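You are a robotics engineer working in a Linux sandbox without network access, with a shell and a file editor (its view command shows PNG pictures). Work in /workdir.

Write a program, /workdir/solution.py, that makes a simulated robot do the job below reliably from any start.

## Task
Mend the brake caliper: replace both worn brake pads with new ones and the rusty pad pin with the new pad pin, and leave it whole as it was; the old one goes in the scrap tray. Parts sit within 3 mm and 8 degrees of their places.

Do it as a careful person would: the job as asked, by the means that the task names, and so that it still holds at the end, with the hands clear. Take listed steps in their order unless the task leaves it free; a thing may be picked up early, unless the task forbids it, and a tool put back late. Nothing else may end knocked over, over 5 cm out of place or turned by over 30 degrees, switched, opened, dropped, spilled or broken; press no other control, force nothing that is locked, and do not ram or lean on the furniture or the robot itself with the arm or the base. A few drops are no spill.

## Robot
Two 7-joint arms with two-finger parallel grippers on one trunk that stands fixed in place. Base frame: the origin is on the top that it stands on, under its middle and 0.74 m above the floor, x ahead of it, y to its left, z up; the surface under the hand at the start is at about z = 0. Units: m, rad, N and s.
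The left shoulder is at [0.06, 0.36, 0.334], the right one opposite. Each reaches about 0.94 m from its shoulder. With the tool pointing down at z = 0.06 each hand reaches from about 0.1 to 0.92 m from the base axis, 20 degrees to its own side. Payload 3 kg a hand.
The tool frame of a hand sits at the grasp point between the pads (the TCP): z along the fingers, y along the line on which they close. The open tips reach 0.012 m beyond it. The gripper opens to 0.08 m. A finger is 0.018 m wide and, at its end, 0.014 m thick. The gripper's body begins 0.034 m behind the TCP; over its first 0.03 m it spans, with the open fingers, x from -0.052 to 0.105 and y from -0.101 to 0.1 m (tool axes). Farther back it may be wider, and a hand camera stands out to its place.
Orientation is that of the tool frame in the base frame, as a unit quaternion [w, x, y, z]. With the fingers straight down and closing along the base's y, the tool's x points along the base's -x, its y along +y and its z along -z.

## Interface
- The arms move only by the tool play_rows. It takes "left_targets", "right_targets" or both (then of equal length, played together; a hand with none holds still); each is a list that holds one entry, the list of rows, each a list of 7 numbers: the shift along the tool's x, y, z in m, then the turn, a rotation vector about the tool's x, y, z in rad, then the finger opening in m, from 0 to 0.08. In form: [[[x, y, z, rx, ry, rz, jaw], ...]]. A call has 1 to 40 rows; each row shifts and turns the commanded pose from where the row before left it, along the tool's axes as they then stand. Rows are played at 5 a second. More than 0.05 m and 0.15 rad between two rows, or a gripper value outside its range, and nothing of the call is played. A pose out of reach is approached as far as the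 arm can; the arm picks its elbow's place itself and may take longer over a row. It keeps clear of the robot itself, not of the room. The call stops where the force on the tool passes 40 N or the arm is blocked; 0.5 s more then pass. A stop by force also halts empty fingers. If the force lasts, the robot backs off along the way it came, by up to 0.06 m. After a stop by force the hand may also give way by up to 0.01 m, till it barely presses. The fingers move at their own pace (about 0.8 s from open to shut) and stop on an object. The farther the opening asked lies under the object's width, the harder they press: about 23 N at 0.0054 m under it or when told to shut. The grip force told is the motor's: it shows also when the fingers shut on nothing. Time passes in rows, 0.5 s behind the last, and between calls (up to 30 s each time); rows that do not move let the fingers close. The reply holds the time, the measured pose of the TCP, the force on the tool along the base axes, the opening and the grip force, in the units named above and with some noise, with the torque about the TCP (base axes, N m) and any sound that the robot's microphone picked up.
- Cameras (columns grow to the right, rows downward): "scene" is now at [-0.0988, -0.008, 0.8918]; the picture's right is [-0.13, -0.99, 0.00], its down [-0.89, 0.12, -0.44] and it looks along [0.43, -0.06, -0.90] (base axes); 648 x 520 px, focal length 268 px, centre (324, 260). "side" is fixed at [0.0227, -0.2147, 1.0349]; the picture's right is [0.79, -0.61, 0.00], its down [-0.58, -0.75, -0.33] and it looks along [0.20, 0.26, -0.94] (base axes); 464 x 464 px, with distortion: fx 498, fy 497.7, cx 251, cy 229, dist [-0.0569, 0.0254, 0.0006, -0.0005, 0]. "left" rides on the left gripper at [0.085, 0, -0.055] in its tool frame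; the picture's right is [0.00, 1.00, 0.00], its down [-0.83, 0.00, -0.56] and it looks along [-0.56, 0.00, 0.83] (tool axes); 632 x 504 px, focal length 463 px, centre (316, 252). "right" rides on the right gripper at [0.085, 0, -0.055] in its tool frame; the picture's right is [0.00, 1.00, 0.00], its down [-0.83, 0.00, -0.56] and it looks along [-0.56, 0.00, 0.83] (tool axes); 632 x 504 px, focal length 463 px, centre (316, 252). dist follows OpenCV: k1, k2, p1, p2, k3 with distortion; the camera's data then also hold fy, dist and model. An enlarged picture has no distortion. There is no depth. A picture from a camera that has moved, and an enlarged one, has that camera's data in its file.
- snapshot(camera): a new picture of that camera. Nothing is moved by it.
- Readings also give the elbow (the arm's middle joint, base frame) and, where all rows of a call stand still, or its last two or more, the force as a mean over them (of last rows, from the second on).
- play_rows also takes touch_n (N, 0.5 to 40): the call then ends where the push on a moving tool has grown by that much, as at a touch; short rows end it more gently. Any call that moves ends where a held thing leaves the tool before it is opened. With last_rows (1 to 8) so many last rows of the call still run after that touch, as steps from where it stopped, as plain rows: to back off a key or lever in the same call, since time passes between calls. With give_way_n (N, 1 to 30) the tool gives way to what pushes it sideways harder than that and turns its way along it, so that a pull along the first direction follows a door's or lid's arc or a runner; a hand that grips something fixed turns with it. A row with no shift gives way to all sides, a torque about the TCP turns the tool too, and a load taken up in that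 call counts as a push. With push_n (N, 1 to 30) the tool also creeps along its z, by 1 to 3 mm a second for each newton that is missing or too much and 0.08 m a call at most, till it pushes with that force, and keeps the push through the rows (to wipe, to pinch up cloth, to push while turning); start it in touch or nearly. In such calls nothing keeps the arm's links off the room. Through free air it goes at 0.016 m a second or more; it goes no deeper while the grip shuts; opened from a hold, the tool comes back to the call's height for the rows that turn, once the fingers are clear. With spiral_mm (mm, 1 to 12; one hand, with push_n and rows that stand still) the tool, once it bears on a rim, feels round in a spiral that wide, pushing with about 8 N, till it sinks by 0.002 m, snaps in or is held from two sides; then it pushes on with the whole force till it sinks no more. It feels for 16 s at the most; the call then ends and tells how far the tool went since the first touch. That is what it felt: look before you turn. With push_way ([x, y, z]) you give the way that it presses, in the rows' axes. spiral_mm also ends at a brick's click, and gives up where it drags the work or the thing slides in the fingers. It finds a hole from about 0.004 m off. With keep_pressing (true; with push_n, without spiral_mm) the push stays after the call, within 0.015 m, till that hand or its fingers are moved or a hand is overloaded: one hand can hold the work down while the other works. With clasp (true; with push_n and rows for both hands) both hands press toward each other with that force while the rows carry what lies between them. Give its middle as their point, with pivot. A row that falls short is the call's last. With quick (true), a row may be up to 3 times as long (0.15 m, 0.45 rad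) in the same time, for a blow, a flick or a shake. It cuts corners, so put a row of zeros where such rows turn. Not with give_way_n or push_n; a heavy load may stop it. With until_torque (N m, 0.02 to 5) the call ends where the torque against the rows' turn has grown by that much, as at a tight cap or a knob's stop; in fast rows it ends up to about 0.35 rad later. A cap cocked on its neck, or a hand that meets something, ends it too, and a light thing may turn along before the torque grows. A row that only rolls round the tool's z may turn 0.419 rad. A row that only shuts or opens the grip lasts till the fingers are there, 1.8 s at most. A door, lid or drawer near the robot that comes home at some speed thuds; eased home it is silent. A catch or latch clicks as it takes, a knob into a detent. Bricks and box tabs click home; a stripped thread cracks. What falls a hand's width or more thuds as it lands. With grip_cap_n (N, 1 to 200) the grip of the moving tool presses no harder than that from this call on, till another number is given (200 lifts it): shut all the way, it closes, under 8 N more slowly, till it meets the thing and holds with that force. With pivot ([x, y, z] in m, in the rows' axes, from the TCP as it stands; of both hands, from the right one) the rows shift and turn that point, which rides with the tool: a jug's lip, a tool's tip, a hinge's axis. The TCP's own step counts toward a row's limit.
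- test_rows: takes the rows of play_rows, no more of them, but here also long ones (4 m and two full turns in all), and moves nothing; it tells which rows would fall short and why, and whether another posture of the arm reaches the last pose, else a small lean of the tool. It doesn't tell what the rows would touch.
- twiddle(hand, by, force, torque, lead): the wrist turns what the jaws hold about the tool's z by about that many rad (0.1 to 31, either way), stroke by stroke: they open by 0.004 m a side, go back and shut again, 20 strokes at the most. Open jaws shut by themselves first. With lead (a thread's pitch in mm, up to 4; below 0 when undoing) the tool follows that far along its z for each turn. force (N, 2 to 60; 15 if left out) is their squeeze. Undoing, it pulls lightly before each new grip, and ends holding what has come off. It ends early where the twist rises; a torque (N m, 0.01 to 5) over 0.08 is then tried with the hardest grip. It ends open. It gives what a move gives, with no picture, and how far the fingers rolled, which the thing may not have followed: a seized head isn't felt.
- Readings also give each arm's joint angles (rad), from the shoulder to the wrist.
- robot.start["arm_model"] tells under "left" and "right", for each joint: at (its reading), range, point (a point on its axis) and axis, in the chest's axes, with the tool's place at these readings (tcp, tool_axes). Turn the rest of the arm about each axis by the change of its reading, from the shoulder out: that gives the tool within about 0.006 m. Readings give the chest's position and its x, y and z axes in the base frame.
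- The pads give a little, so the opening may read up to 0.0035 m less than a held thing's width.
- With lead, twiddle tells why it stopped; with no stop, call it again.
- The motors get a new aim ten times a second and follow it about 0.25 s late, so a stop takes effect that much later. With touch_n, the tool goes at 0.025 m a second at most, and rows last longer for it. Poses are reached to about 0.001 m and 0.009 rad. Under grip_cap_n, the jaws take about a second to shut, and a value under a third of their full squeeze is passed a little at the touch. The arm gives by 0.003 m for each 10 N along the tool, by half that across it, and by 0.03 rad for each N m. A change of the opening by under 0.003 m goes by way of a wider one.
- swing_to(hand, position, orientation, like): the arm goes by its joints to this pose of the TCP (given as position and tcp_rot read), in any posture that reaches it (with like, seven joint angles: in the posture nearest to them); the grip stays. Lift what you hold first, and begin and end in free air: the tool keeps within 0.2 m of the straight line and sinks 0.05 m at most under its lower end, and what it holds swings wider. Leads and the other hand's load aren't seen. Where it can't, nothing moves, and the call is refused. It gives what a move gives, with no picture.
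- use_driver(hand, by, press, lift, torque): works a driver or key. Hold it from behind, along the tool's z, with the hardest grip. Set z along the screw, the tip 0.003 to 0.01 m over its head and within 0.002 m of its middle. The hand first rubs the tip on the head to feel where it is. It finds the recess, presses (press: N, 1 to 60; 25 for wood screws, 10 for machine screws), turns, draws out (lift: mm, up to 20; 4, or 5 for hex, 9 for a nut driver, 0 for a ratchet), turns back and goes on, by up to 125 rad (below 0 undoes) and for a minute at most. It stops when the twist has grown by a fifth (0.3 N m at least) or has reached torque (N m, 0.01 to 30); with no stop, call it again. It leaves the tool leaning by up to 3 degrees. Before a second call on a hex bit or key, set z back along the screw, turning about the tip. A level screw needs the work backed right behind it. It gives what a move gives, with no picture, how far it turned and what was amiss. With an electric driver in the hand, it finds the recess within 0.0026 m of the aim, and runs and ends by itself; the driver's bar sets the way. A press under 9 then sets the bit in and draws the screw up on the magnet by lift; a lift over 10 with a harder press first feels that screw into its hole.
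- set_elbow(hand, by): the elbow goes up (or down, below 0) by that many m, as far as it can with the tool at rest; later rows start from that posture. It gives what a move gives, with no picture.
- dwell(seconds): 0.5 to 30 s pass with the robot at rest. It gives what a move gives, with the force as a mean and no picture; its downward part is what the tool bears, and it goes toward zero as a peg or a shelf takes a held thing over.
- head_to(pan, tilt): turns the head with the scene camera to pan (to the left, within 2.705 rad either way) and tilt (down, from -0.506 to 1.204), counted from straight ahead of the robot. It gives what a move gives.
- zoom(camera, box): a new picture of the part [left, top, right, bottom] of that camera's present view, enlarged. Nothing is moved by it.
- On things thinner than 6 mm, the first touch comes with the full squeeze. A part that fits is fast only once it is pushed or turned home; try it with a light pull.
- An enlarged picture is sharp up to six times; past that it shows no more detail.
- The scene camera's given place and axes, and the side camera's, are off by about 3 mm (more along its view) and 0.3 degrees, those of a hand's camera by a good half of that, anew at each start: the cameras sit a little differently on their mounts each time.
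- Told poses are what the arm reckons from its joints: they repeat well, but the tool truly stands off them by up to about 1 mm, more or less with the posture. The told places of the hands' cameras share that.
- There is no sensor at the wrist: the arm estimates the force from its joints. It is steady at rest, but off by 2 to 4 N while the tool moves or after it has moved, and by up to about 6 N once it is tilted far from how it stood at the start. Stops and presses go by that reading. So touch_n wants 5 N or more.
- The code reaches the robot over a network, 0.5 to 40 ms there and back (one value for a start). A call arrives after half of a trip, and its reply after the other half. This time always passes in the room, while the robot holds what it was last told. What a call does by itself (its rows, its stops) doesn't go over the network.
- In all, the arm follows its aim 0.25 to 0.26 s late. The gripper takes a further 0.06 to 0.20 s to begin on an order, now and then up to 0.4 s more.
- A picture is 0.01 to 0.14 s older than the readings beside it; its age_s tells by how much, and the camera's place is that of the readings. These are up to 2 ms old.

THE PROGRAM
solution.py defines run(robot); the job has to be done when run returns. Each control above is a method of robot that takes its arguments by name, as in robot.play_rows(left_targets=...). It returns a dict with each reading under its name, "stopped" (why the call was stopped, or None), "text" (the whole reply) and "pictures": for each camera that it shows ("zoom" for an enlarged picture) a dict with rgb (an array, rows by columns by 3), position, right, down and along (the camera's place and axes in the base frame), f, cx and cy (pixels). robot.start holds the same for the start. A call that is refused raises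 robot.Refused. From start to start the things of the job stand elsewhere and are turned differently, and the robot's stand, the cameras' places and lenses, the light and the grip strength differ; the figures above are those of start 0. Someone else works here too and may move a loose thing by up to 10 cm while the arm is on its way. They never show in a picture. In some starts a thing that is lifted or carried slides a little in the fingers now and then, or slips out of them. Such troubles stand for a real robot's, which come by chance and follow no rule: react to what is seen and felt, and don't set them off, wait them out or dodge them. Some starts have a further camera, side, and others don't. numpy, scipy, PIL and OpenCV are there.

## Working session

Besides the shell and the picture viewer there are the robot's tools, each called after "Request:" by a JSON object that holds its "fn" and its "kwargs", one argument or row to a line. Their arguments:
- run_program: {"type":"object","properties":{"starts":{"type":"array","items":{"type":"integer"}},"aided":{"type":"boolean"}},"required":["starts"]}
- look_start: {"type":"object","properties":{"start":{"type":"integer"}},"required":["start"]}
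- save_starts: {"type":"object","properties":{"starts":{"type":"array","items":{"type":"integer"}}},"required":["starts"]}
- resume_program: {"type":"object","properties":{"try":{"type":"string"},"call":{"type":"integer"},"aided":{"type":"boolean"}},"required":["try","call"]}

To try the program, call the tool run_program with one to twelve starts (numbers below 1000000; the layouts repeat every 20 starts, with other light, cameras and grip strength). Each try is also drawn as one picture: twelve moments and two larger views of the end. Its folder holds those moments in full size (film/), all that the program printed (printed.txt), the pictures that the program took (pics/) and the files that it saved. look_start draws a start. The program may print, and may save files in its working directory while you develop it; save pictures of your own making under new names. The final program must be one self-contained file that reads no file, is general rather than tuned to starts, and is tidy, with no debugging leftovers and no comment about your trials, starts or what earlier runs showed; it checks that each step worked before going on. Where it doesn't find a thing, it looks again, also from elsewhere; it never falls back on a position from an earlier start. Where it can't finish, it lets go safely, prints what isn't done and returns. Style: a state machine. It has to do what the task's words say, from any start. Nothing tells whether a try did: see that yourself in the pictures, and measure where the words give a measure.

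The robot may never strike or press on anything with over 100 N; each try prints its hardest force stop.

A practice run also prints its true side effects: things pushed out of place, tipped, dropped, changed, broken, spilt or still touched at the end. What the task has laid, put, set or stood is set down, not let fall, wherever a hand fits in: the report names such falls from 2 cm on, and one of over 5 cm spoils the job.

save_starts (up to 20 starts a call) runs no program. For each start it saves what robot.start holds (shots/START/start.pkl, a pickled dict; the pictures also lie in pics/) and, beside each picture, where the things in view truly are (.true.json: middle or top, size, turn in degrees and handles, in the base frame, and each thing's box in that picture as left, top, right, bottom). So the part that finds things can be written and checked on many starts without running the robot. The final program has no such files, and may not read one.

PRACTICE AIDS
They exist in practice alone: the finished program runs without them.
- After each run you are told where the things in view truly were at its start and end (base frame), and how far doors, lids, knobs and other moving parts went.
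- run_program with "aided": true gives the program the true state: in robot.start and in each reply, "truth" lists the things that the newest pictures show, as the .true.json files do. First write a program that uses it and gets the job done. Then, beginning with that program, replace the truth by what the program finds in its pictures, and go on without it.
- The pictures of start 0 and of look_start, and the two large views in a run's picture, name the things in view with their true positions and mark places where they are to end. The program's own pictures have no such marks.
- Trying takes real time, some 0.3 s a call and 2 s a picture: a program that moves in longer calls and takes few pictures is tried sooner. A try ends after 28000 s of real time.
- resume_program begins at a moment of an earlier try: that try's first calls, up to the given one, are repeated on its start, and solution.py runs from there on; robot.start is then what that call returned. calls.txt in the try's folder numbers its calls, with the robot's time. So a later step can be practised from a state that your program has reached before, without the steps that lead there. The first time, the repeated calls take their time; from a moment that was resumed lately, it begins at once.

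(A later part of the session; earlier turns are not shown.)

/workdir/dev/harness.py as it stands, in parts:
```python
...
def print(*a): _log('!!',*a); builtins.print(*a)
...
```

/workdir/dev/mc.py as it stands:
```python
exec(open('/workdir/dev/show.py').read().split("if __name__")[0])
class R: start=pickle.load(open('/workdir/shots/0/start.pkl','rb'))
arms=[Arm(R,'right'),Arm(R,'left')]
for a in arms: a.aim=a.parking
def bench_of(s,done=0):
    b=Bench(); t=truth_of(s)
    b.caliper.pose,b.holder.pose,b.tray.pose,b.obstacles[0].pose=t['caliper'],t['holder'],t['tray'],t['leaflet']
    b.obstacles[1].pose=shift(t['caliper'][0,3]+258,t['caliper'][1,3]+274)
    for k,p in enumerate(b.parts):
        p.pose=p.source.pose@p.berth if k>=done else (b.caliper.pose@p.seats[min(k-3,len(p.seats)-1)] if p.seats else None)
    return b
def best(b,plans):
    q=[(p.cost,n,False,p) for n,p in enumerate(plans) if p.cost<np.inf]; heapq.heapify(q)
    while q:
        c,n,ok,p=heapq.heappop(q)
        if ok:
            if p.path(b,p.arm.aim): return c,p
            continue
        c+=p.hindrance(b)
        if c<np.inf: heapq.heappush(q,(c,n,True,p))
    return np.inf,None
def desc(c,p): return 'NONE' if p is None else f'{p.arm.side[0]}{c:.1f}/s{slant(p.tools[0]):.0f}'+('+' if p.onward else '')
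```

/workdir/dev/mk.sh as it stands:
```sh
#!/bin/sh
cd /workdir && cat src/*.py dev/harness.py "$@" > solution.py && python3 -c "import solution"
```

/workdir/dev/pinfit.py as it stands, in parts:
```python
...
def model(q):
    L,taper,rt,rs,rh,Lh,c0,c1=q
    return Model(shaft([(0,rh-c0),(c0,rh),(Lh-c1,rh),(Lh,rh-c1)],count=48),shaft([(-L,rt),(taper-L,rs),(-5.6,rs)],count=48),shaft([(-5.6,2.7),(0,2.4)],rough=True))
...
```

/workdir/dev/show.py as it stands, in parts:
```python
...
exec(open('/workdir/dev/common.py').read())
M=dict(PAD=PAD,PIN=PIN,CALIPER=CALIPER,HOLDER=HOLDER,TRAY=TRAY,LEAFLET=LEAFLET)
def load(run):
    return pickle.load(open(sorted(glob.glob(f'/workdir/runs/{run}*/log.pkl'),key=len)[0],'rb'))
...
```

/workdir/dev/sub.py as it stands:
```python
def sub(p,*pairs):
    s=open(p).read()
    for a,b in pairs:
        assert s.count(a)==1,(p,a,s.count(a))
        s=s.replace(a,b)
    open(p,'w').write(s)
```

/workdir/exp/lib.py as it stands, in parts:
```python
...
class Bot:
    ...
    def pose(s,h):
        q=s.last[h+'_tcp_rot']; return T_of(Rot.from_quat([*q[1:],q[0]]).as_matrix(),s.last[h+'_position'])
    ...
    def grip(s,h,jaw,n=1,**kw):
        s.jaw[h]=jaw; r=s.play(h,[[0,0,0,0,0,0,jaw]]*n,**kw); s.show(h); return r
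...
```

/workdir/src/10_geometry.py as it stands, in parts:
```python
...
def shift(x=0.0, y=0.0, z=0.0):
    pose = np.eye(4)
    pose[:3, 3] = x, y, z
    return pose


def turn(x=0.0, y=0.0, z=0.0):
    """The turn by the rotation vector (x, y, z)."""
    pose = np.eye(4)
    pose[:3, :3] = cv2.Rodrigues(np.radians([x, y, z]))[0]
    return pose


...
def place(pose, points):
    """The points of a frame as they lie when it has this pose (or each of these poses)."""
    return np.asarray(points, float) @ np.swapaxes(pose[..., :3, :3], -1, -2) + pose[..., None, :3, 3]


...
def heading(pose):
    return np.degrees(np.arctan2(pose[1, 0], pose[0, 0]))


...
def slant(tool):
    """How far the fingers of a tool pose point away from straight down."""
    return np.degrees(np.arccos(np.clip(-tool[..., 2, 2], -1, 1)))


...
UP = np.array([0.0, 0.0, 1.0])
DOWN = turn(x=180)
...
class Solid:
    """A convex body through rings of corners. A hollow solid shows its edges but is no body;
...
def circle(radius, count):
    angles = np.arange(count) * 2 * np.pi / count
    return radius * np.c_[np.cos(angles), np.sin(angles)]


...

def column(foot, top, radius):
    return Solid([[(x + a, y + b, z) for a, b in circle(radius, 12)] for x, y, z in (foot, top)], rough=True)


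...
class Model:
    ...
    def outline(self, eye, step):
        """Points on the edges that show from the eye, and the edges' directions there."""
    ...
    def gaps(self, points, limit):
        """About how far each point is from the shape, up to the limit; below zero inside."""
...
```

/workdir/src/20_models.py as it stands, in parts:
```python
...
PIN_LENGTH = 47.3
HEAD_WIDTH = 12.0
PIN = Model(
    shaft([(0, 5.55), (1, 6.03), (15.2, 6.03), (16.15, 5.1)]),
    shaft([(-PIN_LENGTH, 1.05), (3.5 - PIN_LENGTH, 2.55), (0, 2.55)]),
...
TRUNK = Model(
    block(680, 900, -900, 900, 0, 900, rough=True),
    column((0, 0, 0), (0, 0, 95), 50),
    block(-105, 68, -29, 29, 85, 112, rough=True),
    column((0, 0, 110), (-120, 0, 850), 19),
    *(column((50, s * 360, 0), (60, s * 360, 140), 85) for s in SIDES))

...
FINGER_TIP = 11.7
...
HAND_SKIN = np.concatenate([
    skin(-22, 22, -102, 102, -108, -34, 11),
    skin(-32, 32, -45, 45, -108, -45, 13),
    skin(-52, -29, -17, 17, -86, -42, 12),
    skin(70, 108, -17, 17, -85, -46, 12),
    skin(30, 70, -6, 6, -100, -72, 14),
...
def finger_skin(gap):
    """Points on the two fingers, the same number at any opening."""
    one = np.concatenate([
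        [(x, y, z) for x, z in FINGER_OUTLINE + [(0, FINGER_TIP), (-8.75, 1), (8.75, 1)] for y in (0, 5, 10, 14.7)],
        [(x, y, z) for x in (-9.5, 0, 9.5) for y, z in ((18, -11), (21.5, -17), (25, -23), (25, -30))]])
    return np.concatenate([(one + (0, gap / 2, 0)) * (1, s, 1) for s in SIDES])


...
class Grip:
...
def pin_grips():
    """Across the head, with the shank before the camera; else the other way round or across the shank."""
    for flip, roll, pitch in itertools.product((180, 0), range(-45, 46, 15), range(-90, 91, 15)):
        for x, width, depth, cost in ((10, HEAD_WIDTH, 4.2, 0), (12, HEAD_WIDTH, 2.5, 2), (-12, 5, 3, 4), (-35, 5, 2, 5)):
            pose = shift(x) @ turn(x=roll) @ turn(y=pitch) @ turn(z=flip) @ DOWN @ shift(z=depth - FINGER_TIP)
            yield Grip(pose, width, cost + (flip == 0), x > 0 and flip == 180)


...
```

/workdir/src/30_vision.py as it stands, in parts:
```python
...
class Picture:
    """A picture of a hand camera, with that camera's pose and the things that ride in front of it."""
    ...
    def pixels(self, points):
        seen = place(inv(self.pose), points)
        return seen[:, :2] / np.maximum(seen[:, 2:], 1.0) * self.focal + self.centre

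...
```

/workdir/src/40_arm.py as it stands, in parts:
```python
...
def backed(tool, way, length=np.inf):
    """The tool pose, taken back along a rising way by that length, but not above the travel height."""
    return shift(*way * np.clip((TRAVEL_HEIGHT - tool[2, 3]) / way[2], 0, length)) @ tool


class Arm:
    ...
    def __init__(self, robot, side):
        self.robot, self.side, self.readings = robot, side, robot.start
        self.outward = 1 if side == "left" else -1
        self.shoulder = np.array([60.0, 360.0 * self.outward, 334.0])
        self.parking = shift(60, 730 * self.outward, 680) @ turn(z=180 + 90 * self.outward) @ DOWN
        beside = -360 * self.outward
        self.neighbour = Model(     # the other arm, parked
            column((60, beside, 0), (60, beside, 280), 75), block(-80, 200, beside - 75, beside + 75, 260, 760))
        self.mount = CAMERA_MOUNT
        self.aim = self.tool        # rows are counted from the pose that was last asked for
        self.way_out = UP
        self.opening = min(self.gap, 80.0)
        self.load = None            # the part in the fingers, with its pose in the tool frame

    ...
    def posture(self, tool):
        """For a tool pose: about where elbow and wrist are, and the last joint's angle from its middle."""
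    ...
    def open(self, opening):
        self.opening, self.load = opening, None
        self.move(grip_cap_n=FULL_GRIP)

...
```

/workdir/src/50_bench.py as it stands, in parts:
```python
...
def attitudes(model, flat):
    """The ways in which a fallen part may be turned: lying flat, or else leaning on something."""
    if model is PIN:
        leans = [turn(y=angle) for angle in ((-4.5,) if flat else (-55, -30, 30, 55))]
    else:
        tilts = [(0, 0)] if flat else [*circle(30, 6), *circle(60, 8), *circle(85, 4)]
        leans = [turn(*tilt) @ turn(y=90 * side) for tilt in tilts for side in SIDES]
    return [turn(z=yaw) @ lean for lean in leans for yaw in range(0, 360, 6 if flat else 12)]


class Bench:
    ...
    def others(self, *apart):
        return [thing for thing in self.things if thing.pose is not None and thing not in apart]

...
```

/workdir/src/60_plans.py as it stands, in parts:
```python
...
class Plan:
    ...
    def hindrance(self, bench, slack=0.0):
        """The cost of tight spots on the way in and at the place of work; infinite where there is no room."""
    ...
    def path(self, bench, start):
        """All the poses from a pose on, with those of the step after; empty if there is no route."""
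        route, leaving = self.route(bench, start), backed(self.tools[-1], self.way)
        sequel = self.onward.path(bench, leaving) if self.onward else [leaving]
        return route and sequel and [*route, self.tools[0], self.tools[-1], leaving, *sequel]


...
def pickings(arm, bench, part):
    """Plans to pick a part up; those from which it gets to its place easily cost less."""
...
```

```bash
cd /workdir && cat >> dev/mc.py <<'EOF'
def why(b,p,label=''):
    tools=np.array([p.tools[-1], *(backed(p.tools[0], p.way, back) for back in (0, 12, 30, 60, 100, 150, 210, 290))])
    def worst(pts,lim):
        pts=np.array(pts); n=pts.shape[1]; pts=pts.reshape(-1,3)
        r=[(t.model.gaps(place(inv(t.pose),pts),lim),t.name) for t in b.others()]+[(pts[:,2],'table'),(p.arm.neighbour.gaps(pts,lim),'neigh')]
        g,nm=min(r,key=lambda x:x[0].min()); i=g.argmin()
        return f'{g.min():.0f} {nm[4:12]}@{i//n}.{i%n} {pts[i].round()}'
    bones=np.array([p.arm.bones(t) for t in tools]); sp=norm(bones[:,0]-p.arm.shoulder,axis=1)
    print(label,p.arm.side[0],f'c{p.cost:.1f} h{p.hindrance(b):.1f} slant {slant(p.tools[0]):.0f} z',p.tools[0][:3,2],f'roll {p.arm.posture(p.tools[0])[2]:.0f}','F',worst(place(tools,finger_skin(p.width+6)),5),'H',worst(place(tools,HAND_SKIN),20),'B',worst(bones,80),f'span {sp.min():.0f}-{sp.max():.0f}','route',bool(p.path(b,p.arm.aim)))
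EOF
cat > dev/t5.py <<'EOF'
exec(open('/workdir/dev/mc.py').read())
for s in (11,14,0,6):
    b=bench_of(s,5); part=b.parts[5]
    print(s,'pin at',part.pose[:3,3],heading(part.pose),'cal',b.caliper.pose[:3,3])
    for a in arms:
        for p in pickings(a,b,part):
            g=inv(p.grip.pose)
            if p.grip.width==12 and p.grip.cost<2 and p.onward is None and abs(p.tools[0][2,1])<.01 and p.way is UP and slant(p.tools[0])<35: why(b,p,str(p.grip.proper))
EOF
python3 dev/t5.py | cut -c1-220
```

```text
11 pin at [109.19 -40.31  26.5 ] -105.00000000000001 cal [285.   60.  181.4]
True r c14.6 hinf slant 30 z [-0.13 -0.48 -0.87] roll 132 F 0 holder o@0.4 [116. -49.  20.] H -33 robot@0.219 [13. -4. 62.] B 55 robot@0.2 [ 51.  -4. 260.] span 346-395 route True
True r c13.5 hinf slant 15 z [-0.07 -0.25 -0.97] roll 131 F 1 holder o@0.76 [ 99. -43.  21.] H -31 robot@0.271 [14. -3. 64.] B 70 robot@0.2 [ 36. -65. 260.] span 285-343 route True
True r c12.3 hinf slant 0 z [ 0. -0. -1.] roll 129 F 2 holder o@0.72 [ 99. -43.  22.] H -27 robot@0.271 [ 11. -13.  68.] B 80 robot@0.0 [  94. -137.  244.] span 226-286 route True
True r c13.0 hinf slant 15 z [ 0.07  0.25 -0.97] roll 27 F 2 holder o@0.120 [ 98. -47.  22.] H -23 robot@0.271 [  8. -24.  69.] B 80 robot@0.0 [ 180. -100.  244.] span 174-300 route True
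True r c14.0 hinf slant 30 z [ 0.13  0.48 -0.87] roll -37 F 2 holder o@0.120 [ 98. -46.  23.] H -22 robot@0.323 [  8. -25.  73.] B 72 robot@0.1 [ 44. -59. 263.] span 131-289 route True
False r c15.0 hinf slant 30 z [-0.13 -0.48 -0.87] roll -48 F -0 holder o@0.108 [117. -47.  20.] H -33 robot@0.263 [13. -4. 62.] B 55 robot@0.2 [ 51.  -4. 260.] span 346-395 route True
False r c14.0 hinf slant 15 z [-0.07 -0.25 -0.97] roll -49 F 1 holder o@0.112 [117. -48.  21.] H -31 robot@0.211 [14. -3. 64.] B 70 robot@0.2 [ 36. -65. 260.] span 285-343 route True
False r c13.0 hinf slant 0 z [-0.  0. -1.] roll -51 F 2 holder o@0.116 [116. -48.  22.] H -27 robot@0.159 [14. -2. 68.] B 80 robot@0.0 [  94. -137.  244.] span 226-286 route True
False r c16.4 hinf slant 15 z [ 0.07  0.25 -0.97] roll -153 F 2 holder o@0.48 [ 98. -47.  22.] H -23 robot@0.211 [  8. -24.  69.] B 80 robot@0.0 [ 180. -100.  244.] span 174-300 route True
False r c16.5 hinf slant 30 z [ 0.13  0.48 -0.87] roll 143 F 2 holder o@0.120 [116. -50.  23.] H -22 robot@0.159 [  8. -25.  73.] B 72 robot@0.1 [ 44. -59. 263.] span 131-289 route True
True l c14.0 hinf slant 30 z [-0.13 -0.48 -0.87] roll -94 F 0 holder o@0.4 [116. -49.  20.] H -33 robot@0.219 [13. -4. 62.] B 56 robot@5.1 [ 33.  22. 349.] span 246-356 route True
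True l c13.0 hinf slant 15 z [-0.07 -0.25 -0.97] roll -19 F 1 holder o@0.76 [ 99. -43.  21.] H -31 robot@0.271 [14. -3. 64.] B 14 robot@0.1 [  9.  10. 243.] span 278-318 route True
True l c12.0 hinf slant 0 z [ 0. -0. -1.] roll 24 F 2 holder o@0.72 [ 99. -43.  22.] H -27 robot@0.271 [ 11. -13.  68.] B 37 robot@0.1 [ 27.  30. 244.] span 325-369 route True
True l c13.0 hinf slant 15 z [ 0.07  0.25 -0.97] roll 31 F 2 holder o@0.120 [ 98. -47.  22.] H -23 robot@0.271 [  8. -24.  69.] B 31 robot@0.1 [ 23. -17. 254.] span 381-425 route True
True l c14.0 hinf slant 30 z [ 0.13  0.48 -0.87] roll 34 F 2 holder o@0.120 [ 98. -46.  23.] H -22 robot@0.323 [  8. -25.  73.] B 51 robot@0.3 [ 30. -29. 318.] span 439-478 route True
False l c15.0 hinf slant 30 z [-0.13 -0.48 -0.87] roll 86 F -0 holder o@0.108 [117. -47.  20.] H -33 robot@0.263 [13. -4. 62.] B 56 robot@5.1 [ 33.  22. 349.] span 246-356 route True
False l cinf hinf slant 15 z [-0.07 -0.25 -0.97] roll 161 F 1 holder o@0.112 [117. -48.  21.] H -31 robot@0.211 [14. -3. 64.] B 14 robot@0.1 [  9.  10. 243.] span 278-318 route True
False l c15.7 hinf slant 0 z [-0.  0. -1.] roll -156 F 2 holder o@0.116 [116. -48.  22.] H -27 robot@0.159 [14. -2. 68.] B 37 robot@0.1 [ 27.  30. 244.] span 325-369 route True
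False l c16.1 hinf slant 15 z [ 0.07  0.25 -0.97] roll -149 F 2 holder o@0.48 [ 98. -47.  22.] H -23 robot@0.211 [  8. -24.  69.] B 31 robot@0.1 [ 23. -17. 254.] span 381-425 route True
False l c16.8 hinf slant 30 z [ 0.13  0.48 -0.87] roll -146 F 2 holder o@0.120 [116. -50.  23.] H -22 robot@0.159 [  8. -25.  73.] B 51 robot@0.3 [ 30. -29. 318.] span 439-478 route True
14 pin at [118.29 -43.22  26.5 ] -113.0 cal [235.  110.  181.4]
True r c14.4 hinf slant 30 z [-0.2  -0.46 -0.87] roll 129 F 0 holder o@0.4 [124. -53.  20.] H -24 robot@0.167 [25. -2. 68.] B 72 robot@0.2 [ 69.  -4. 262.] span 343-392 route True
True r c13.2 hinf slant 15 z [-0.1  -0.24 -0.97] roll 128 F 1 holder o@0.76 [108. -44.  21.] H -25 robot@0.167 [ 21. -12.  69.] B 76 robot@0.2 [ 47. -63. 261.] span 283-341 route True
True r c12.0 hinf slant 0 z [ 0. -0. -1.] roll 122 F 2 holder o@0.0 [124. -52.  22.] H -25 robot@0.219 [ 20. -13.  68.] B 80 robot@0.0 [  99. -139.  244.] span 225-285 route True
True r c13.0 hinf slant 15 z [ 0.1   0.24 -0.97] roll 32 F 2 holder o@0.120 [107. -48.  22.] H -25 robot@0.271 [ 20. -13.  69.] B 80 robot@0.0 [ 179. -120.  242.] span 175-283 route True
True r c14.0 hinf slant 30 z [ 0.2   0.46 -0.87] roll -31 F 2 holder o@0.120 [107. -47.  23.] H -22 robot@0.323 [ 20. -14.  73.] B 80 robot@0.0 [121. -93. 258.] span 134-284 route True
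False r c15.0 hinf slant 30 z [-0.2  -0.46 -0.87] roll -51 F 0 holder o@0.36 [108. -44.  20.] H -24 robot@0.315 [25. -2. 68.] B 72 robot@0.2 [ 69.  -4. 262.] span 343-392 route True
False r c14.0 hinf slant 15 z [-0.1  -0.24 -0.97] roll -52 F 1 holder o@0.112 [125. -51.  21.] H -25 robot@0.315 [ 21. -12.  69.] B 76 robot@0.2 [ 47. -63. 261.] span 283-341 route True
False r c13.0 hinf slant 0 z [-0.  0. -1.] roll -58 F 2 holder o@0.44 [108. -45.  22.] H -25 robot@0.263 [ 20. -13.  68.] B 80 robot@0.0 [  99. -139.  244.] span 225-285 route True
False r c16.0 hinf slant 15 z [ 0.1   0.24 -0.97] roll -148 F 2 holder o@0.120 [123. -55.  22.] H -25 robot@0.211 [ 20. -13.  69.] B 80 robot@0.0 [ 179. -120.  242.] span 175-283 route True
False r c17.1 hinf slant 30 z [ 0.2   0.46 -0.87] roll 149 F 2 holder o@0.120 [123. -54.  23.] H -22 robot@0.159 [ 20. -14.  73.] B 80 robot@0.0 [121. -93. 258.] span 134-284 route True
True l c14.0 hinf slant 30 z [-0.2  -0.46 -0.87] roll -88 F 0 holder o@0.4 [124. -53.  20.] H -24 robot@0.167 [25. -2. 68.] B 77 robot@5.1 [ 55.  20. 353.] span 260-347 route True
True l c13.0 hinf slant 15 z [-0.1  -0.24 -0.97] roll -30 F 1 holder o@0.76 [108. -44.  21.] H -25 robot@0.167 [ 21. -12.  69.] B 27 robot@0.1 [ 25.   1. 248.] span 286-324 route True
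True l c12.0 hinf slant 0 z [ 0. -0. -1.] roll 14 F 2 holder o@0.0 [124. -52.  22.] H -25 robot@0.219 [ 20. -13.  68.] B 41 robot@0.1 [ 33.  26. 244.] span 328-372 route True
True l c13.0 hinf slant 15 z [ 0.1   0.24 -0.97] roll 25 F 2 holder o@0.120 [107. -48.  22.] H -25 robot@0.271 [ 20. -13.  69.] B 33 robot@0.1 [ 26. -15. 252.] span 381-424 route True
True l c14.0 hinf slant 30 z [ 0.2   0.46 -0.87] roll 29 F 2 holder o@0.120 [107. -47.  23.] H -22 robot@0.323 [ 20. -14.  73.] B 47 robot@0.3 [ 29. -24. 315.] span 436-474 route True
False l c15.0 hinf slant 30 z [-0.2  -0.46 -0.87] roll 92 F 0 holder o@0.36 [108. -44.  20.] H -24 robot@0.315 [25. -2. 68.] B 77 robot@5.1 [ 55.  20. 353.] span 260-347 route True
False l c16.2 hinf slant 15 z [-0.1  -0.24 -0.97] roll 150 F 1 holder o@0.112 [125. -51.  21.] H -25 robot@0.315 [ 21. -12.  69.] B 27 robot@0.1 [ 25.   1. 248.] span 286-324 route True
False l cinf hinf slant 0 z [-0.  0. -1.] roll -166 F 2 holder o@0.44 [108. -45.  22.] H -25 robot@0.263 [ 20. -13.  68.] B 41 robot@0.1 [ 33.  26. 244.] span 328-372 route True
False l c16.6 hinf slant 15 z [ 0.1   0.24 -0.97] roll -155 F 2 holder o@0.120 [123. -55.  22.] H -25 robot@0.211 [ 20. -13.  69.] B 33 robot@0.1 [ 26. -15. 252.] span 381-424 route True
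False l c17.2 hinf slant 30 z [ 0.2   0.46 -0.87] roll -151 F 2 holder o@0.120 [123. -54.  23.] H -22 robot@0.159 [ 20. -14.  73.] B 47 robot@0.3 [ 29. -24. 315.] span 436-474 route True
0 pin at [ 168.03 -237.55   26.5 ] -68.0 cal [235.  -40.  181.4]
True r c15.9 hinf slant 30 z [ 0.19 -0.46 -0.87] roll 147 F 0 holder o@0.4 [ 179. -240.   20.] H -4 robot@4.7 [  77. -283.  133.] B 80 robot@0.0 [ 141. -222.  258.] span 148-231 route True
True r c15.4 hinf slant 15 z [ 0.1  -0.24 -0.97] roll 153 F 1 holder o@0.76 [ 162. -246.   21.] H -13 robot@3.7 [  81. -295.  102.] B 80 robot@0.0 [ 155. -280.  258.] span 104-209 route True
True r c14.9 hinf slant 0 z [ 0.  0. -1.] roll -158 F 2 holder o@0.72 [ 162. -246.   22.] H -22 robot@2.4 [  85. -305.  112.] B 80 robot@0.0 [ 110. -309.  244.] span 72-190 route True
True r c13.0 hinf slant 15 z [-0.1   0.24 -0.97] roll -67 F 2 holder o@0.48 [ 180. -242.   22.] H -32 robot@0.3 [  93. -325.  102.] B 80 robot@0.0 [ 133. -238.  258.] span 58-175 route True
True r c14.0 hinf slant 30 z [-0.19  0.46 -0.87] roll -57 F 2 holder o@0.48 [ 179. -242.   23.] H -37 robot@0.162 [  98. -338.  103.] B 80 robot@0.0 [ 168. -285.  258.] span 66-167 route True
False r c15.0 hinf slant 30 z [ 0.19 -0.46 -0.87] roll -33 F 0 holder o@0.40 [ 162. -247.   20.] H -4 robot@4.475 [  77. -283.  133.] B 80 robot@0.0 [ 141. -222.  258.] span 148-231 route True
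False r c14.0 hinf slant 15 z [ 0.1  -0.24 -0.97] roll -27 F 1 holder o@0.112 [ 178. -239.   21.] H -13 robot@3.475 [  81. -295.  102.] B 80 robot@0.0 [ 155. -280.  258.] span 104-209 route True
False r c13.0 hinf slant 0 z [-0. -0. -1.] roll 22 F 2 holder o@0.116 [ 178. -239.   22.] H -22 robot@2.472 [  85. -305.  112.] B 80 robot@0.0 [ 110. -309.  244.] span 72-190 route True
False r c14.0 hinf slant 15 z [-0.1   0.24 -0.97] roll 113 F 2 holder o@0.48 [ 163. -249.   22.] H -32 robot@0.471 [  93. -325.  102.] B 80 robot@0.0 [ 133. -238.  258.] span 58-175 route True
False r c15.0 hinf slant 30 z [-0.19  0.46 -0.87] roll 123 F 2 holder o@0.48 [ 163. -248.   23.] H -37 robot@0.310 [  98. -338.  103.] B 80 robot@0.0 [ 168. -285.  258.] span 66-167 route True
True l c14.0 hinf slant 30 z [ 0.19 -0.46 -0.87] roll 108 F 0 holder o@0.4 [ 179. -240.   20.] H -4 robot@4.7 [  77. -283.  133.] B 25 caliper@0.0 [191. -85. 195.] span 437-484 route True
True l c13.0 hinf slant 15 z [ 0.1  -0.24 -0.97] roll 64 F 1 holder o@0.76 [ 162. -246.   21.] H -13 robot@3.7 [  81. -295.  102.] B 45 caliper@2.2 [ 216. -105.  233.] span 477-499 route True
True l c12.0 hinf slant 0 z [ 0.  0. -1.] roll 57 F 2 holder o@0.72 [ 162. -246.   22.] H -31 h@5.960 [  94. -316.  294.] B 77 caliper@0.2 [ 225. -148.  244.] span 529-558 route True
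True l c13.0 hinf slant 15 z [-0.1   0.24 -0.97] roll 54 F 2 holder o@0.48 [ 180. -242.   22.] H -70 h@7.960 [ 110. -355.  389.] B 53 h@0.1 [ 106. -232.  262.] span 587-618 route True
True l c14.0 hinf slant 30 z [-0.19  0.46 -0.87] roll 54 F 0 h@7.135 [ 150. -285.  264.] H -75 h@7.1010 [ 112. -360.  345.] B -5 h@2.1 [ 129. -290.  276.] span 648-675 route True
False l c15.0 hinf slant 30 z [ 0.19 -0.46 -0.87] roll -72 F 0 holder o@0.40 [ 162. -247.   20.] H -22 h@7.783 [ 178. -307.  332.] B 25 caliper@0.0 [191. -85. 195.] span 437-484 route True
False l c14.0 hinf slant 15 z [ 0.1  -0.24 -0.97] roll -116 F 1 holder o@0.112 [ 178. -239.   21.] H -22 h@7.753 [ 178. -307.  328.] B 45 caliper@2.2 [ 216. -105.  233.] span 477-499 route True
False l c13.0 hinf slant 0 z [-0. -0. -1.] roll -123 F 2 holder o@0.116 [ 178. -239.   22.] H -31 h@5.1136 [  94. -316.  294.] B 77 caliper@0.2 [ 225. -148.  244.] span 529-558 route True
False l c14.1 hinf slant 15 z [-0.1   0.24 -0.97] roll -126 F 2 holder o@0.48 [ 163. -249.   22.] H -70 h@7.1136 [ 110. -355.  389.] B 53 h@0.1 [ 106. -232.  262.] span 587-618 route True
False l c15.1 hinf slant 30 z [-0.19  0.46 -0.87] roll -126 F 0 h@7.71 [ 150. -285.  264.] H -75 h@7.1090 [ 112. -360.  345.] B -5 h@2.1 [ 129. -290.  276.] span 648-675 route False
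6 pin at [ 275.95 -266.42   26.5 ] -78.0 cal [285.  -90.  181.4]
True r c16.7 h7.4 slant 30 z [ 0.1  -0.49 -0.87] roll 156 F -0 holder o@0.80 [ 268. -273.   20.] H 10 caliper@5.799 [ 266. -136.  153.] B 80 robot@0.0 [ 239. -246.  256.] span 195-255 route True
True r cinf h6.4 slant 15 z [ 0.05 -0.25 -0.97] roll 169 F 1 holder o@0.76 [ 268. -273.   21.] H 20 robot@0.0 [ 176. -289.  144.] B 80 robot@0.0 [ 233. -300.  255.] span 164-240 route True
True r c13.6 h7.3 slant 0 z [ 0.  0. -1.] roll -144 F 2 holder o@0.72 [ 268. -274.   22.] H 20 robot@0.0 [ 183. -319.  142.] B 80 robot@0.0 [ 196. -308.  244.] span 146-228 route True
True r c13.0 h7.2 slant 15 z [-0.05  0.25 -0.97] roll -84 F 2 holder o@0.48 [ 287. -273.   22.] H 20 robot@0.0 [ 189. -347.  132.] B 80 robot@0.0 [ 222. -278.  254.] span 146-223 route True
True r c14.0 h6.4 slant 30 z [-0.1   0.49 -0.87] roll -68 F 2 holder o@0.48 [ 286. -272.   23.] H 20 robot@0.0 [ 194. -373.  116.] B 80 robot@0.0 [ 253. -321.  255.] span 163-224 route True
False r c15.0 h6.2 slant 30 z [ 0.1  -0.49 -0.87] roll -24 F -0 holder o@0.40 [ 269. -275.   20.] H 15 caliper@0.964 [ 333. -148.  154.] B 80 robot@0.0 [ 239. -246.  256.] span 195-255 route True
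False r c14.0 h6.4 slant 15 z [ 0.05 -0.25 -0.97] roll -11 F 1 holder o@0.112 [ 286. -270.   21.] H 20 robot@0.0 [ 367. -205.  132.] B 80 robot@0.0 [ 233. -300.  255.] span 164-240 route True
False r c13.0 h7.3 slant 0 z [-0. -0. -1.] roll 36 F 2 holder o@0.116 [ 286. -270.   22.] H 20 robot@0.0 [ 373. -233.  142.] B 80 robot@0.0 [ 196. -308.  244.] span 146-228 route True
False r c14.0 h7.2 slant 15 z [-0.05  0.25 -0.97] roll 96 F 2 holder o@0.48 [ 269. -277.   22.] H 20 robot@0.0 [ 380. -263.  144.] B 80 robot@0.0 [ 222. -278.  254.] span 146-223 route True
False r c15.0 h6.7 slant 30 z [-0.1   0.49 -0.87] roll 112 F 2 holder o@0.48 [ 269. -276.   23.] H 19 e@0.788 [ 320. -390.   19.] B 80 robot@0.0 [ 253. -321.  255.] span 163-224 route True
True l c14.0 hinf slant 30 z [ 0.1  -0.49 -0.87] roll 16 F -0 holder o@0.80 [ 268. -273.   20.] H -11 h@7.7 [ 178. -296.  283.] B -2 caliper@0.2 [253. -72. 159.] span 489-518 route True
True l c13.0 hinf slant 15 z [ 0.05 -0.25 -0.97] roll 35 F 1 holder o@0.76 [ 268. -273.   21.] H -20 h@7.6 [ 180. -305.  292.] B 17 first ne@0.2 [ 298. -116.  211.] span 532-551 route True
True l c12.0 hinf slant 0 z [ 0.  0. -1.] roll 38 F 2 holder o@0.72 [ 268. -274.   22.] H -19 h@6.160 [ 181. -308.  292.] B 62 first ne@0.2 [ 316. -170.  244.] span 585-610 route True
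True l c13.0 hinf slant 15 z [-0.05  0.25 -0.97] roll 39 F 2 holder o@0.48 [ 287. -273.   22.] H -20 h@7.268 [ 180. -306.  310.] B 12 h@8.1 [ 196. -273.  523.] span 644-671 route False
True l c14.0 hinf slant 30 z [-0.1   0.49 -0.87] roll 39 F 2 holder o@0.48 [ 286. -272.   23.] H -19 h@8.271 [ 181. -308.  335.] B 7 h@8.1 [ 207. -334.  521.] span 704-730 route False
False l cinf hinf slant 30 z [ 0.1  -0.49 -0.87] roll -164 F -0 holder o@0.40 [ 269. -275.   20.] H -11 h@7.475 [ 178. -296.  283.] B -2 caliper@0.2 [253. -72. 159.] span 489-518 route True
False l c15.8 hinf slant 15 z [ 0.05 -0.25 -0.97] roll -145 F 1 holder o@0.112 [ 286. -270.   21.] H -20 h@7.474 [ 180. -305.  292.] B 17 first ne@0.2 [ 298. -116.  211.] span 532-551 route False
False l c14.5 hinf slant 0 z [-0. -0. -1.] roll -142 F 2 holder o@0.116 [ 286. -270.   22.] H -19 h@6.308 [ 181. -308.  292.] B 62 first ne@0.2 [ 316. -170.  244.] span 585-610 route False
False l c15.4 hinf slant 15 z [-0.05  0.25 -0.97] roll -141 F 2 holder o@0.48 [ 269. -277.   22.] H -20 h@7.208 [ 180. -306.  310.] B 12 h@8.1 [ 196. -273.  523.] span 644-671 route False
False l c16.4 hinf slant 30 z [-0.1   0.49 -0.87] roll -141 F 2 holder o@0.48 [ 269. -276.   23.] H -19 h@8.211 [ 181. -308.  335.] B 7 h@8.1 [ 207. -334.  521.] span 704-730 route False
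```

```bash
cd /workdir && ls runs | tr '\n' ' '; echo; for r in runs/*_11 runs/*_14 runs/*start11* runs/*start14*; do [ -d $r ] && { echo == $r; tail -n 4 $r/printed.txt | cut -c1-200; }; done; ls shots/11/pics
```

```text
002_start0 003_start18 004_start12 005_start15 006_start10 006_start13 006_start16 006_start19 006_start2 006_start3 006_start5 006_start8 007_start19 008_start0 008_start1 008_start2 008_start3 008_start4 008_start5 008_start6 008_start7 008_start8 008_start9 009_start10 009_start11 009_start12 009_start13 009_start14 009_start15 009_start16 009_start17 009_start18 009_start19 010_start2 011_start2 012_start2 013_start2 014_start2 015_start2 016_start0 016_start1 016_start10 016_start11 016_start2 016_start3 016_start7 016_start8 
== runs/009_start11
== runs/016_start11
APPROACH, the new pin: no hand has room for it
APPROACH, the new pin: no hand has room for it
APPROACH, the new pin: no hand has room for it
Not done: the new pin is not in its seat.
== runs/009_start14
000_left.json
000_left.png
000_left.true.json
000_right.json
000_right.png
000_right.true.json
000_scene.json
000_scene.png
000_scene.true.json
000_side.json
000_side.png
000_side.true.json
```

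```bash
cd /workdir && ls runs/009_start11 runs/009_start11/film; grep -n -i "pin" runs/009_start11/log.txt | tail -12 | cut -c1-220; tail -30 runs/009_start11/log.txt | cut -c1-220
```

```text
runs/009_start11:
calls.txt
film
film.png
log.pkl
pics
printed.txt
solution.py

runs/009_start11/film:
00_0s.png
01_0s.png
02_6s.png
03_6s.png
04_6s.png
05_14s.png
06_14s.png
07_19s.png
08_19s.png
09_19s.png
10_19s.png
11_19s.pnggrep: runs/009_start11/log.txt: No such file or directory
tail: cannot open 'runs/009_start11/log.txt' for reading: No such file or directory
```

View /workdir/shots/11/pics/000_scene.png

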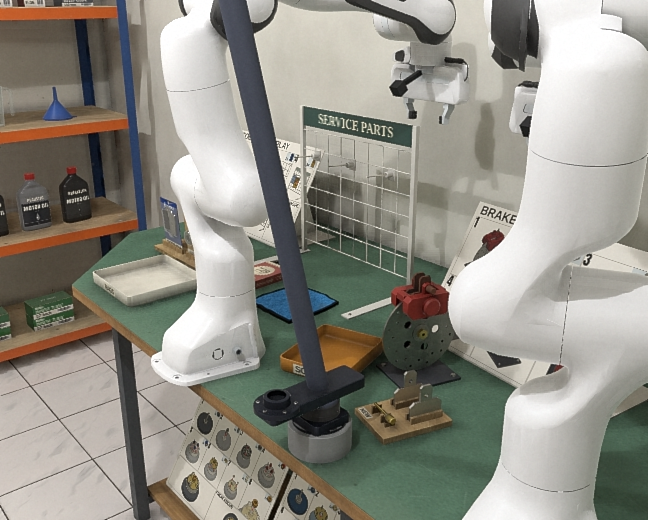

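```bash
cd /workdir && for r in runs/*; do echo $r $(wc -l < $r/calls.txt) $(tail -n 1 $r/printed.txt | cut -c1-80); done | awk '$2>60' ; cat > dev/t6.py <<'EOF'
exec(open('/workdir/dev/mc.py').read())
import json
for s in (11,):
    d=pickle.load(open(f'/workdir/shots/{s}/start.pkl','rb'))
    for cam in ('scene',):
        c=d['pictures'][cam]; T=np.eye(4); T[:3,:3]=np.array([c['right'],c['down'],c['along']]).T; T[:3,3]=np.array(c['position'])*1000
        p=Picture(c,T); print(T[:3,3])
        im=cv2.resize(cv2.cvtColor(p.rgb,cv2.COLOR_RGB2BGR),None,fx=2,fy=2,interpolation=cv2.INTER_CUBIC)
        pts,_=TRUNK.outline(T[:3,3],4)
        for u,v in p.pixels(pts)*2+.5: cv2.circle(im,(int(u),int(v)),1,(0,0,255),-1)
        cv2.imwrite('dev/out.png',im[400:,200:])
EOF
python3 dev/t6.py
```

```text
runs/005_start15 93 before r 119.0 err [-36.4 -87.3 320.4] [ 4.3 10.6 10.6] F [-3.0, -1.4, 2.6] gap
runs/011_start2 154 Not done: the first new pad is not in its seat; the second new pad is not in its
runs/012_start2 148 Not done: the rusty pin is not in the scrap tray; the first worn pad is not in t
runs/013_start2 294 Not done: the new pin is not in its seat.
runs/014_start2 221
runs/015_start2 254 the left arm was stopped: stopped in row 6 (left hand): the arm was blocked (han
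runs/016_start0 615 Not done: the second worn pad is not in the scrap tray; the first new pad is not
runs/016_start1 520 Not done: the first new pad is not in its seat; the second new pad is not in its
runs/016_start10 303 Not done: the second new pad is not in its seat; the new pin is not in its seat.
runs/016_start11 291 Not done: the new pin is not in its seat.
runs/016_start2 358 Done: the new pads and the new pin are in the caliper, the old ones in the scrap
runs/016_start3 285 Done: the new pads and the new pin are in the caliper, the old ones in the scrap
runs/016_start7 236 Done: the new pads and the new pin are in the caliper, the old ones in the scrap
runs/016_start8 305 Done: the new pads and the new pin are in the caliper, the old ones in the scrap
[-601.8 -747.   662.9]
```

View /workdir/dev/out.png

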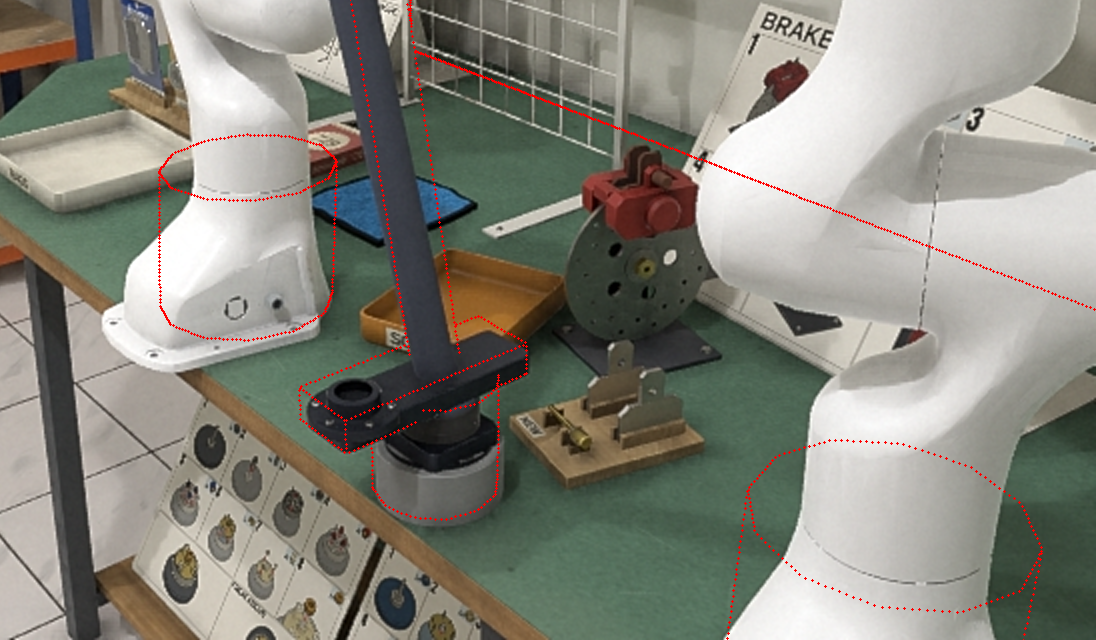

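```bash
cd /workdir && cat > /tmp/e.py <<'EOF'
exec(open('/workdir/dev/sub.py').read())
sub('/workdir/src/10_geometry.py',('''def column(foot, top, radius):
    return Solid([[(x + a, y + b, z) for a, b in circle(radius, 12)] for x, y, z in (foot, top)], rough=True)
''','''def column(foot, top, radius, taper=0.0):
    ends = ((*foot, radius), (*top, radius - taper))
    return Solid([[(x + a, y + b, z) for a, b in circle(r, 12)] for x, y, z, r in ends], rough=True)
'''))
sub('/workdir/src/20_models.py',('column((50, s * 360, 0), (60, s * 360, 140), 85)','column((42, s * 360, 0), (60, s * 360, 140), 92, taper=32)'),
('''    """Across the head, with the shank before the camera; else the other way round or across the shank."""
    for flip, roll, pitch in itertools.product((180, 0), range(-45, 46, 15), range(-90, 91, 15)):
        for x, width, depth, cost in ((10, HEAD_WIDTH, 4.2, 0), (12, HEAD_WIDTH, 2.5, 2), (-12, 5, 3, 4), (-35, 5, 2, 5)):
            pose = shift(x) @ turn(x=roll) @ turn(y=pitch) @ turn(z=flip) @ DOWN @ shift(z=depth - FINGER_TIP)
            yield Grip(pose, width, cost + (flip == 0), x > 0 and flip == 180)
''','''    """Across the head, with the shank before the camera; else turned round, across the shank or end to end."""
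    spots = ((10, HEAD_WIDTH, 4.2, 0), (12, HEAD_WIDTH, 2.5, 2), (-12, 5, 3, 4), (-35, 5, 2, 5))
    for flip, roll in itertools.product((180, 0), range(-45, 46, 15)):
        for pitch, (x, width, depth, cost) in itertools.product(range(-90, 91, 15), spots):
            pose = shift(x) @ turn(x=roll) @ turn(y=pitch) @ turn(z=flip) @ DOWN @ shift(z=depth - FINGER_TIP)
            yield Grip(pose, width, cost + (flip == 0), x > 0 and flip == 180)
        for pitch in (0, PIN_SLOPE):
            pose = shift(-15.6) @ turn(y=pitch) @ turn(x=roll) @ turn(z=flip + 90) @ DOWN @ shift(z=4 - FINGER_TIP)
            yield Grip(pose, 63.4, 4)
'''),('HEAD_WIDTH = 12.0\n','HEAD_WIDTH = 12.0\nPIN_SLOPE = 4.5                 # as it lies on level ground\n'))
sub('/workdir/src/50_bench.py',('(-4.5,) if flat','(-PIN_SLOPE,) if flat'))
sub('/workdir/src/40_arm.py',('column((60, beside, 0), (60, beside, 280), 75)','column((60, beside, 140), (60, beside, 280), 60, taper=-15)'))
EOF
python3 /tmp/e.py; cat > dev/t5.py <<'EOF'
exec(open('/workdir/dev/mc.py').read())
for s in map(int,sys.argv[1:]):
    o=[]
    for k in range(6):
        b=bench_of(s,k); part=b.parts[k]; t=time.process_time()
        c,p=best(b,[p for a in arms for p in pickings(a,b,part)])
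        o.append(desc(c,p)+(f'w{p.width:.0f}' if p else '')+f'({time.process_time()-t:.0f}s)')
    print(s,*o)
EOF
(python3 dev/t5.py 0 1 2 3 4 5 6 7 8 9 > /tmp/a.txt & python3 dev/t5.py 10 11 12 13 14 15 16 17 18 19 > /tmp/b.txt; wait); cat /tmp/a.txt /tmp/b.txt
```

```text
0 l3.3/s0w12(0s) r1.0/s0w22(0s) r0.3/s0w22(0s) l5.0/s15+w22(1s) l0.3/s0+w22(0s) r20.9/s15+w12(16s)
1 l0.2/s0w12(0s) l0.2/s0w22(0s) l0.2/s0w22(0s) l0.5/s0+w22(0s) l18.5/s0w4(2s) l6.4/s15+w12(4s)
2 r2.2/s0w12(0s) r0.0/s0w22(0s) r0.0/s0w22(0s) l0.0/s0+w22(0s) r5.8/s0+w22(1s) l2.0/s15+w12(1s)
3 r1.3/s0w12(0s) r0.0/s0w22(0s) r0.0/s0w22(0s) l1.2/s0+w22(0s) r4.4/s0+w22(0s) l2.5/s15+w12(1s)
4 l3.1/s0w12(0s) r0.0/s0w22(0s) r0.0/s0w22(0s) l3.7/s15+w22(1s) r7.7/s0+w22(1s) l4.3/s15+w12(2s)
5 l2.2/s0w12(0s) r0.0/s0w22(0s) r0.0/s0w22(0s) l0.0/s0+w22(0s) r2.5/s0+w22(0s) l0.7/s0+w12(0s)
6 l0.8/s0w12(0s) l0.8/s0w22(0s) l0.8/s0w22(0s) l1.1/s0+w22(0s) r7.7/s0+w22(1s) r18.1/s15+w12(15s)
7 l0.9/s0w12(0s) l0.9/s0w22(0s) l0.9/s0w22(0s) l0.9/s0+w22(0s) r6.7/s30+w22(1s) l5.6/s15+w12(3s)
8 r1.0/s0w12(0s) r0.0/s0w22(0s) r0.0/s0w22(0s) l0.0/s0+w22(0s) r3.6/s0+w22(0s) l3.4/s15+w12(1s)
9 r1.0/s0w12(0s) r0.0/s0w22(0s) r0.0/s0w22(0s) l0.0/s0+w22(0s) r4.5/s15+w22(0s) l0.7/s0+w12(0s)
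10 r3.2/s15w12(0s) r0.0/s0w22(0s) r0.0/s0w22(0s) l4.0/s15+w22(1s) r6.2/s0+w22(0s) l2.8/s0+w12(1s)
11 r1.0/s0w12(0s) r0.0/s0w22(0s) r0.0/s0w22(0s) l3.9/s0+w22(1s) r5.9/s0+w22(1s) l21.5/s16w63(17s)
12 r1.0/s0w12(0s) r0.0/s0w22(0s) r0.0/s0w22(0s) l0.0/s0+w22(0s) r3.4/s15+w22(0s) l2.0/s15+w12(1s)
13 l1.6/s0w12(0s) r0.0/s0w22(0s) r0.0/s0w22(0s) l0.6/s0+w22(0s) l1.3/s0+w22(0s) l5.1/s15+w12(3s)
14 r1.0/s0w12(0s) r0.0/s0w22(0s) r0.0/s0w22(0s) r5.3/s15+w22(2s) r2.8/s0+w22(0s) r20.7/s15w63(18s)
15 r2.9/s15w12(0s) r0.0/s0w22(0s) r0.0/s0w22(0s) l1.6/s0+w22(0s) r5.9/s0+w22(1s) l2.0/s15+w12(1s)
16 r3.2/s15w12(0s) r0.0/s0w22(0s) r0.0/s0w22(0s) r1.8/s0+w22(0s) r3.3/s0+w22(0s) l0.7/s0+w12(0s)
17 r2.9/s15w12(0s) r0.0/s0w22(0s) r0.0/s0w22(0s) l1.8/s0+w22(0s) l6.1/s15+w22(1s) l2.0/s15+w12(1s)
18 r2.9/s15w12(0s) r0.0/s0w22(0s) r0.0/s0w22(0s) l0.0/s0+w22(0s) r6.0/s0+w22(1s) l1.3/s0+w12(0s)
19 r1.0/s0w12(0s) r0.0/s0w22(0s) r0.0/s0w22(0s) r0.0/s0+w22(0s) r2.0/s0+w22(0s) l2.0/s15+w12(1s)
```

```bash
cd /workdir && sed -i 's/TRAY=TRAY,LEAFLET=LEAFLET)/TRAY=TRAY,LEAFLET=LEAFLET,RACK=RACK)/' dev/harness.py dev/show.py && dev/mk.sh
```

```text
(no output)
```

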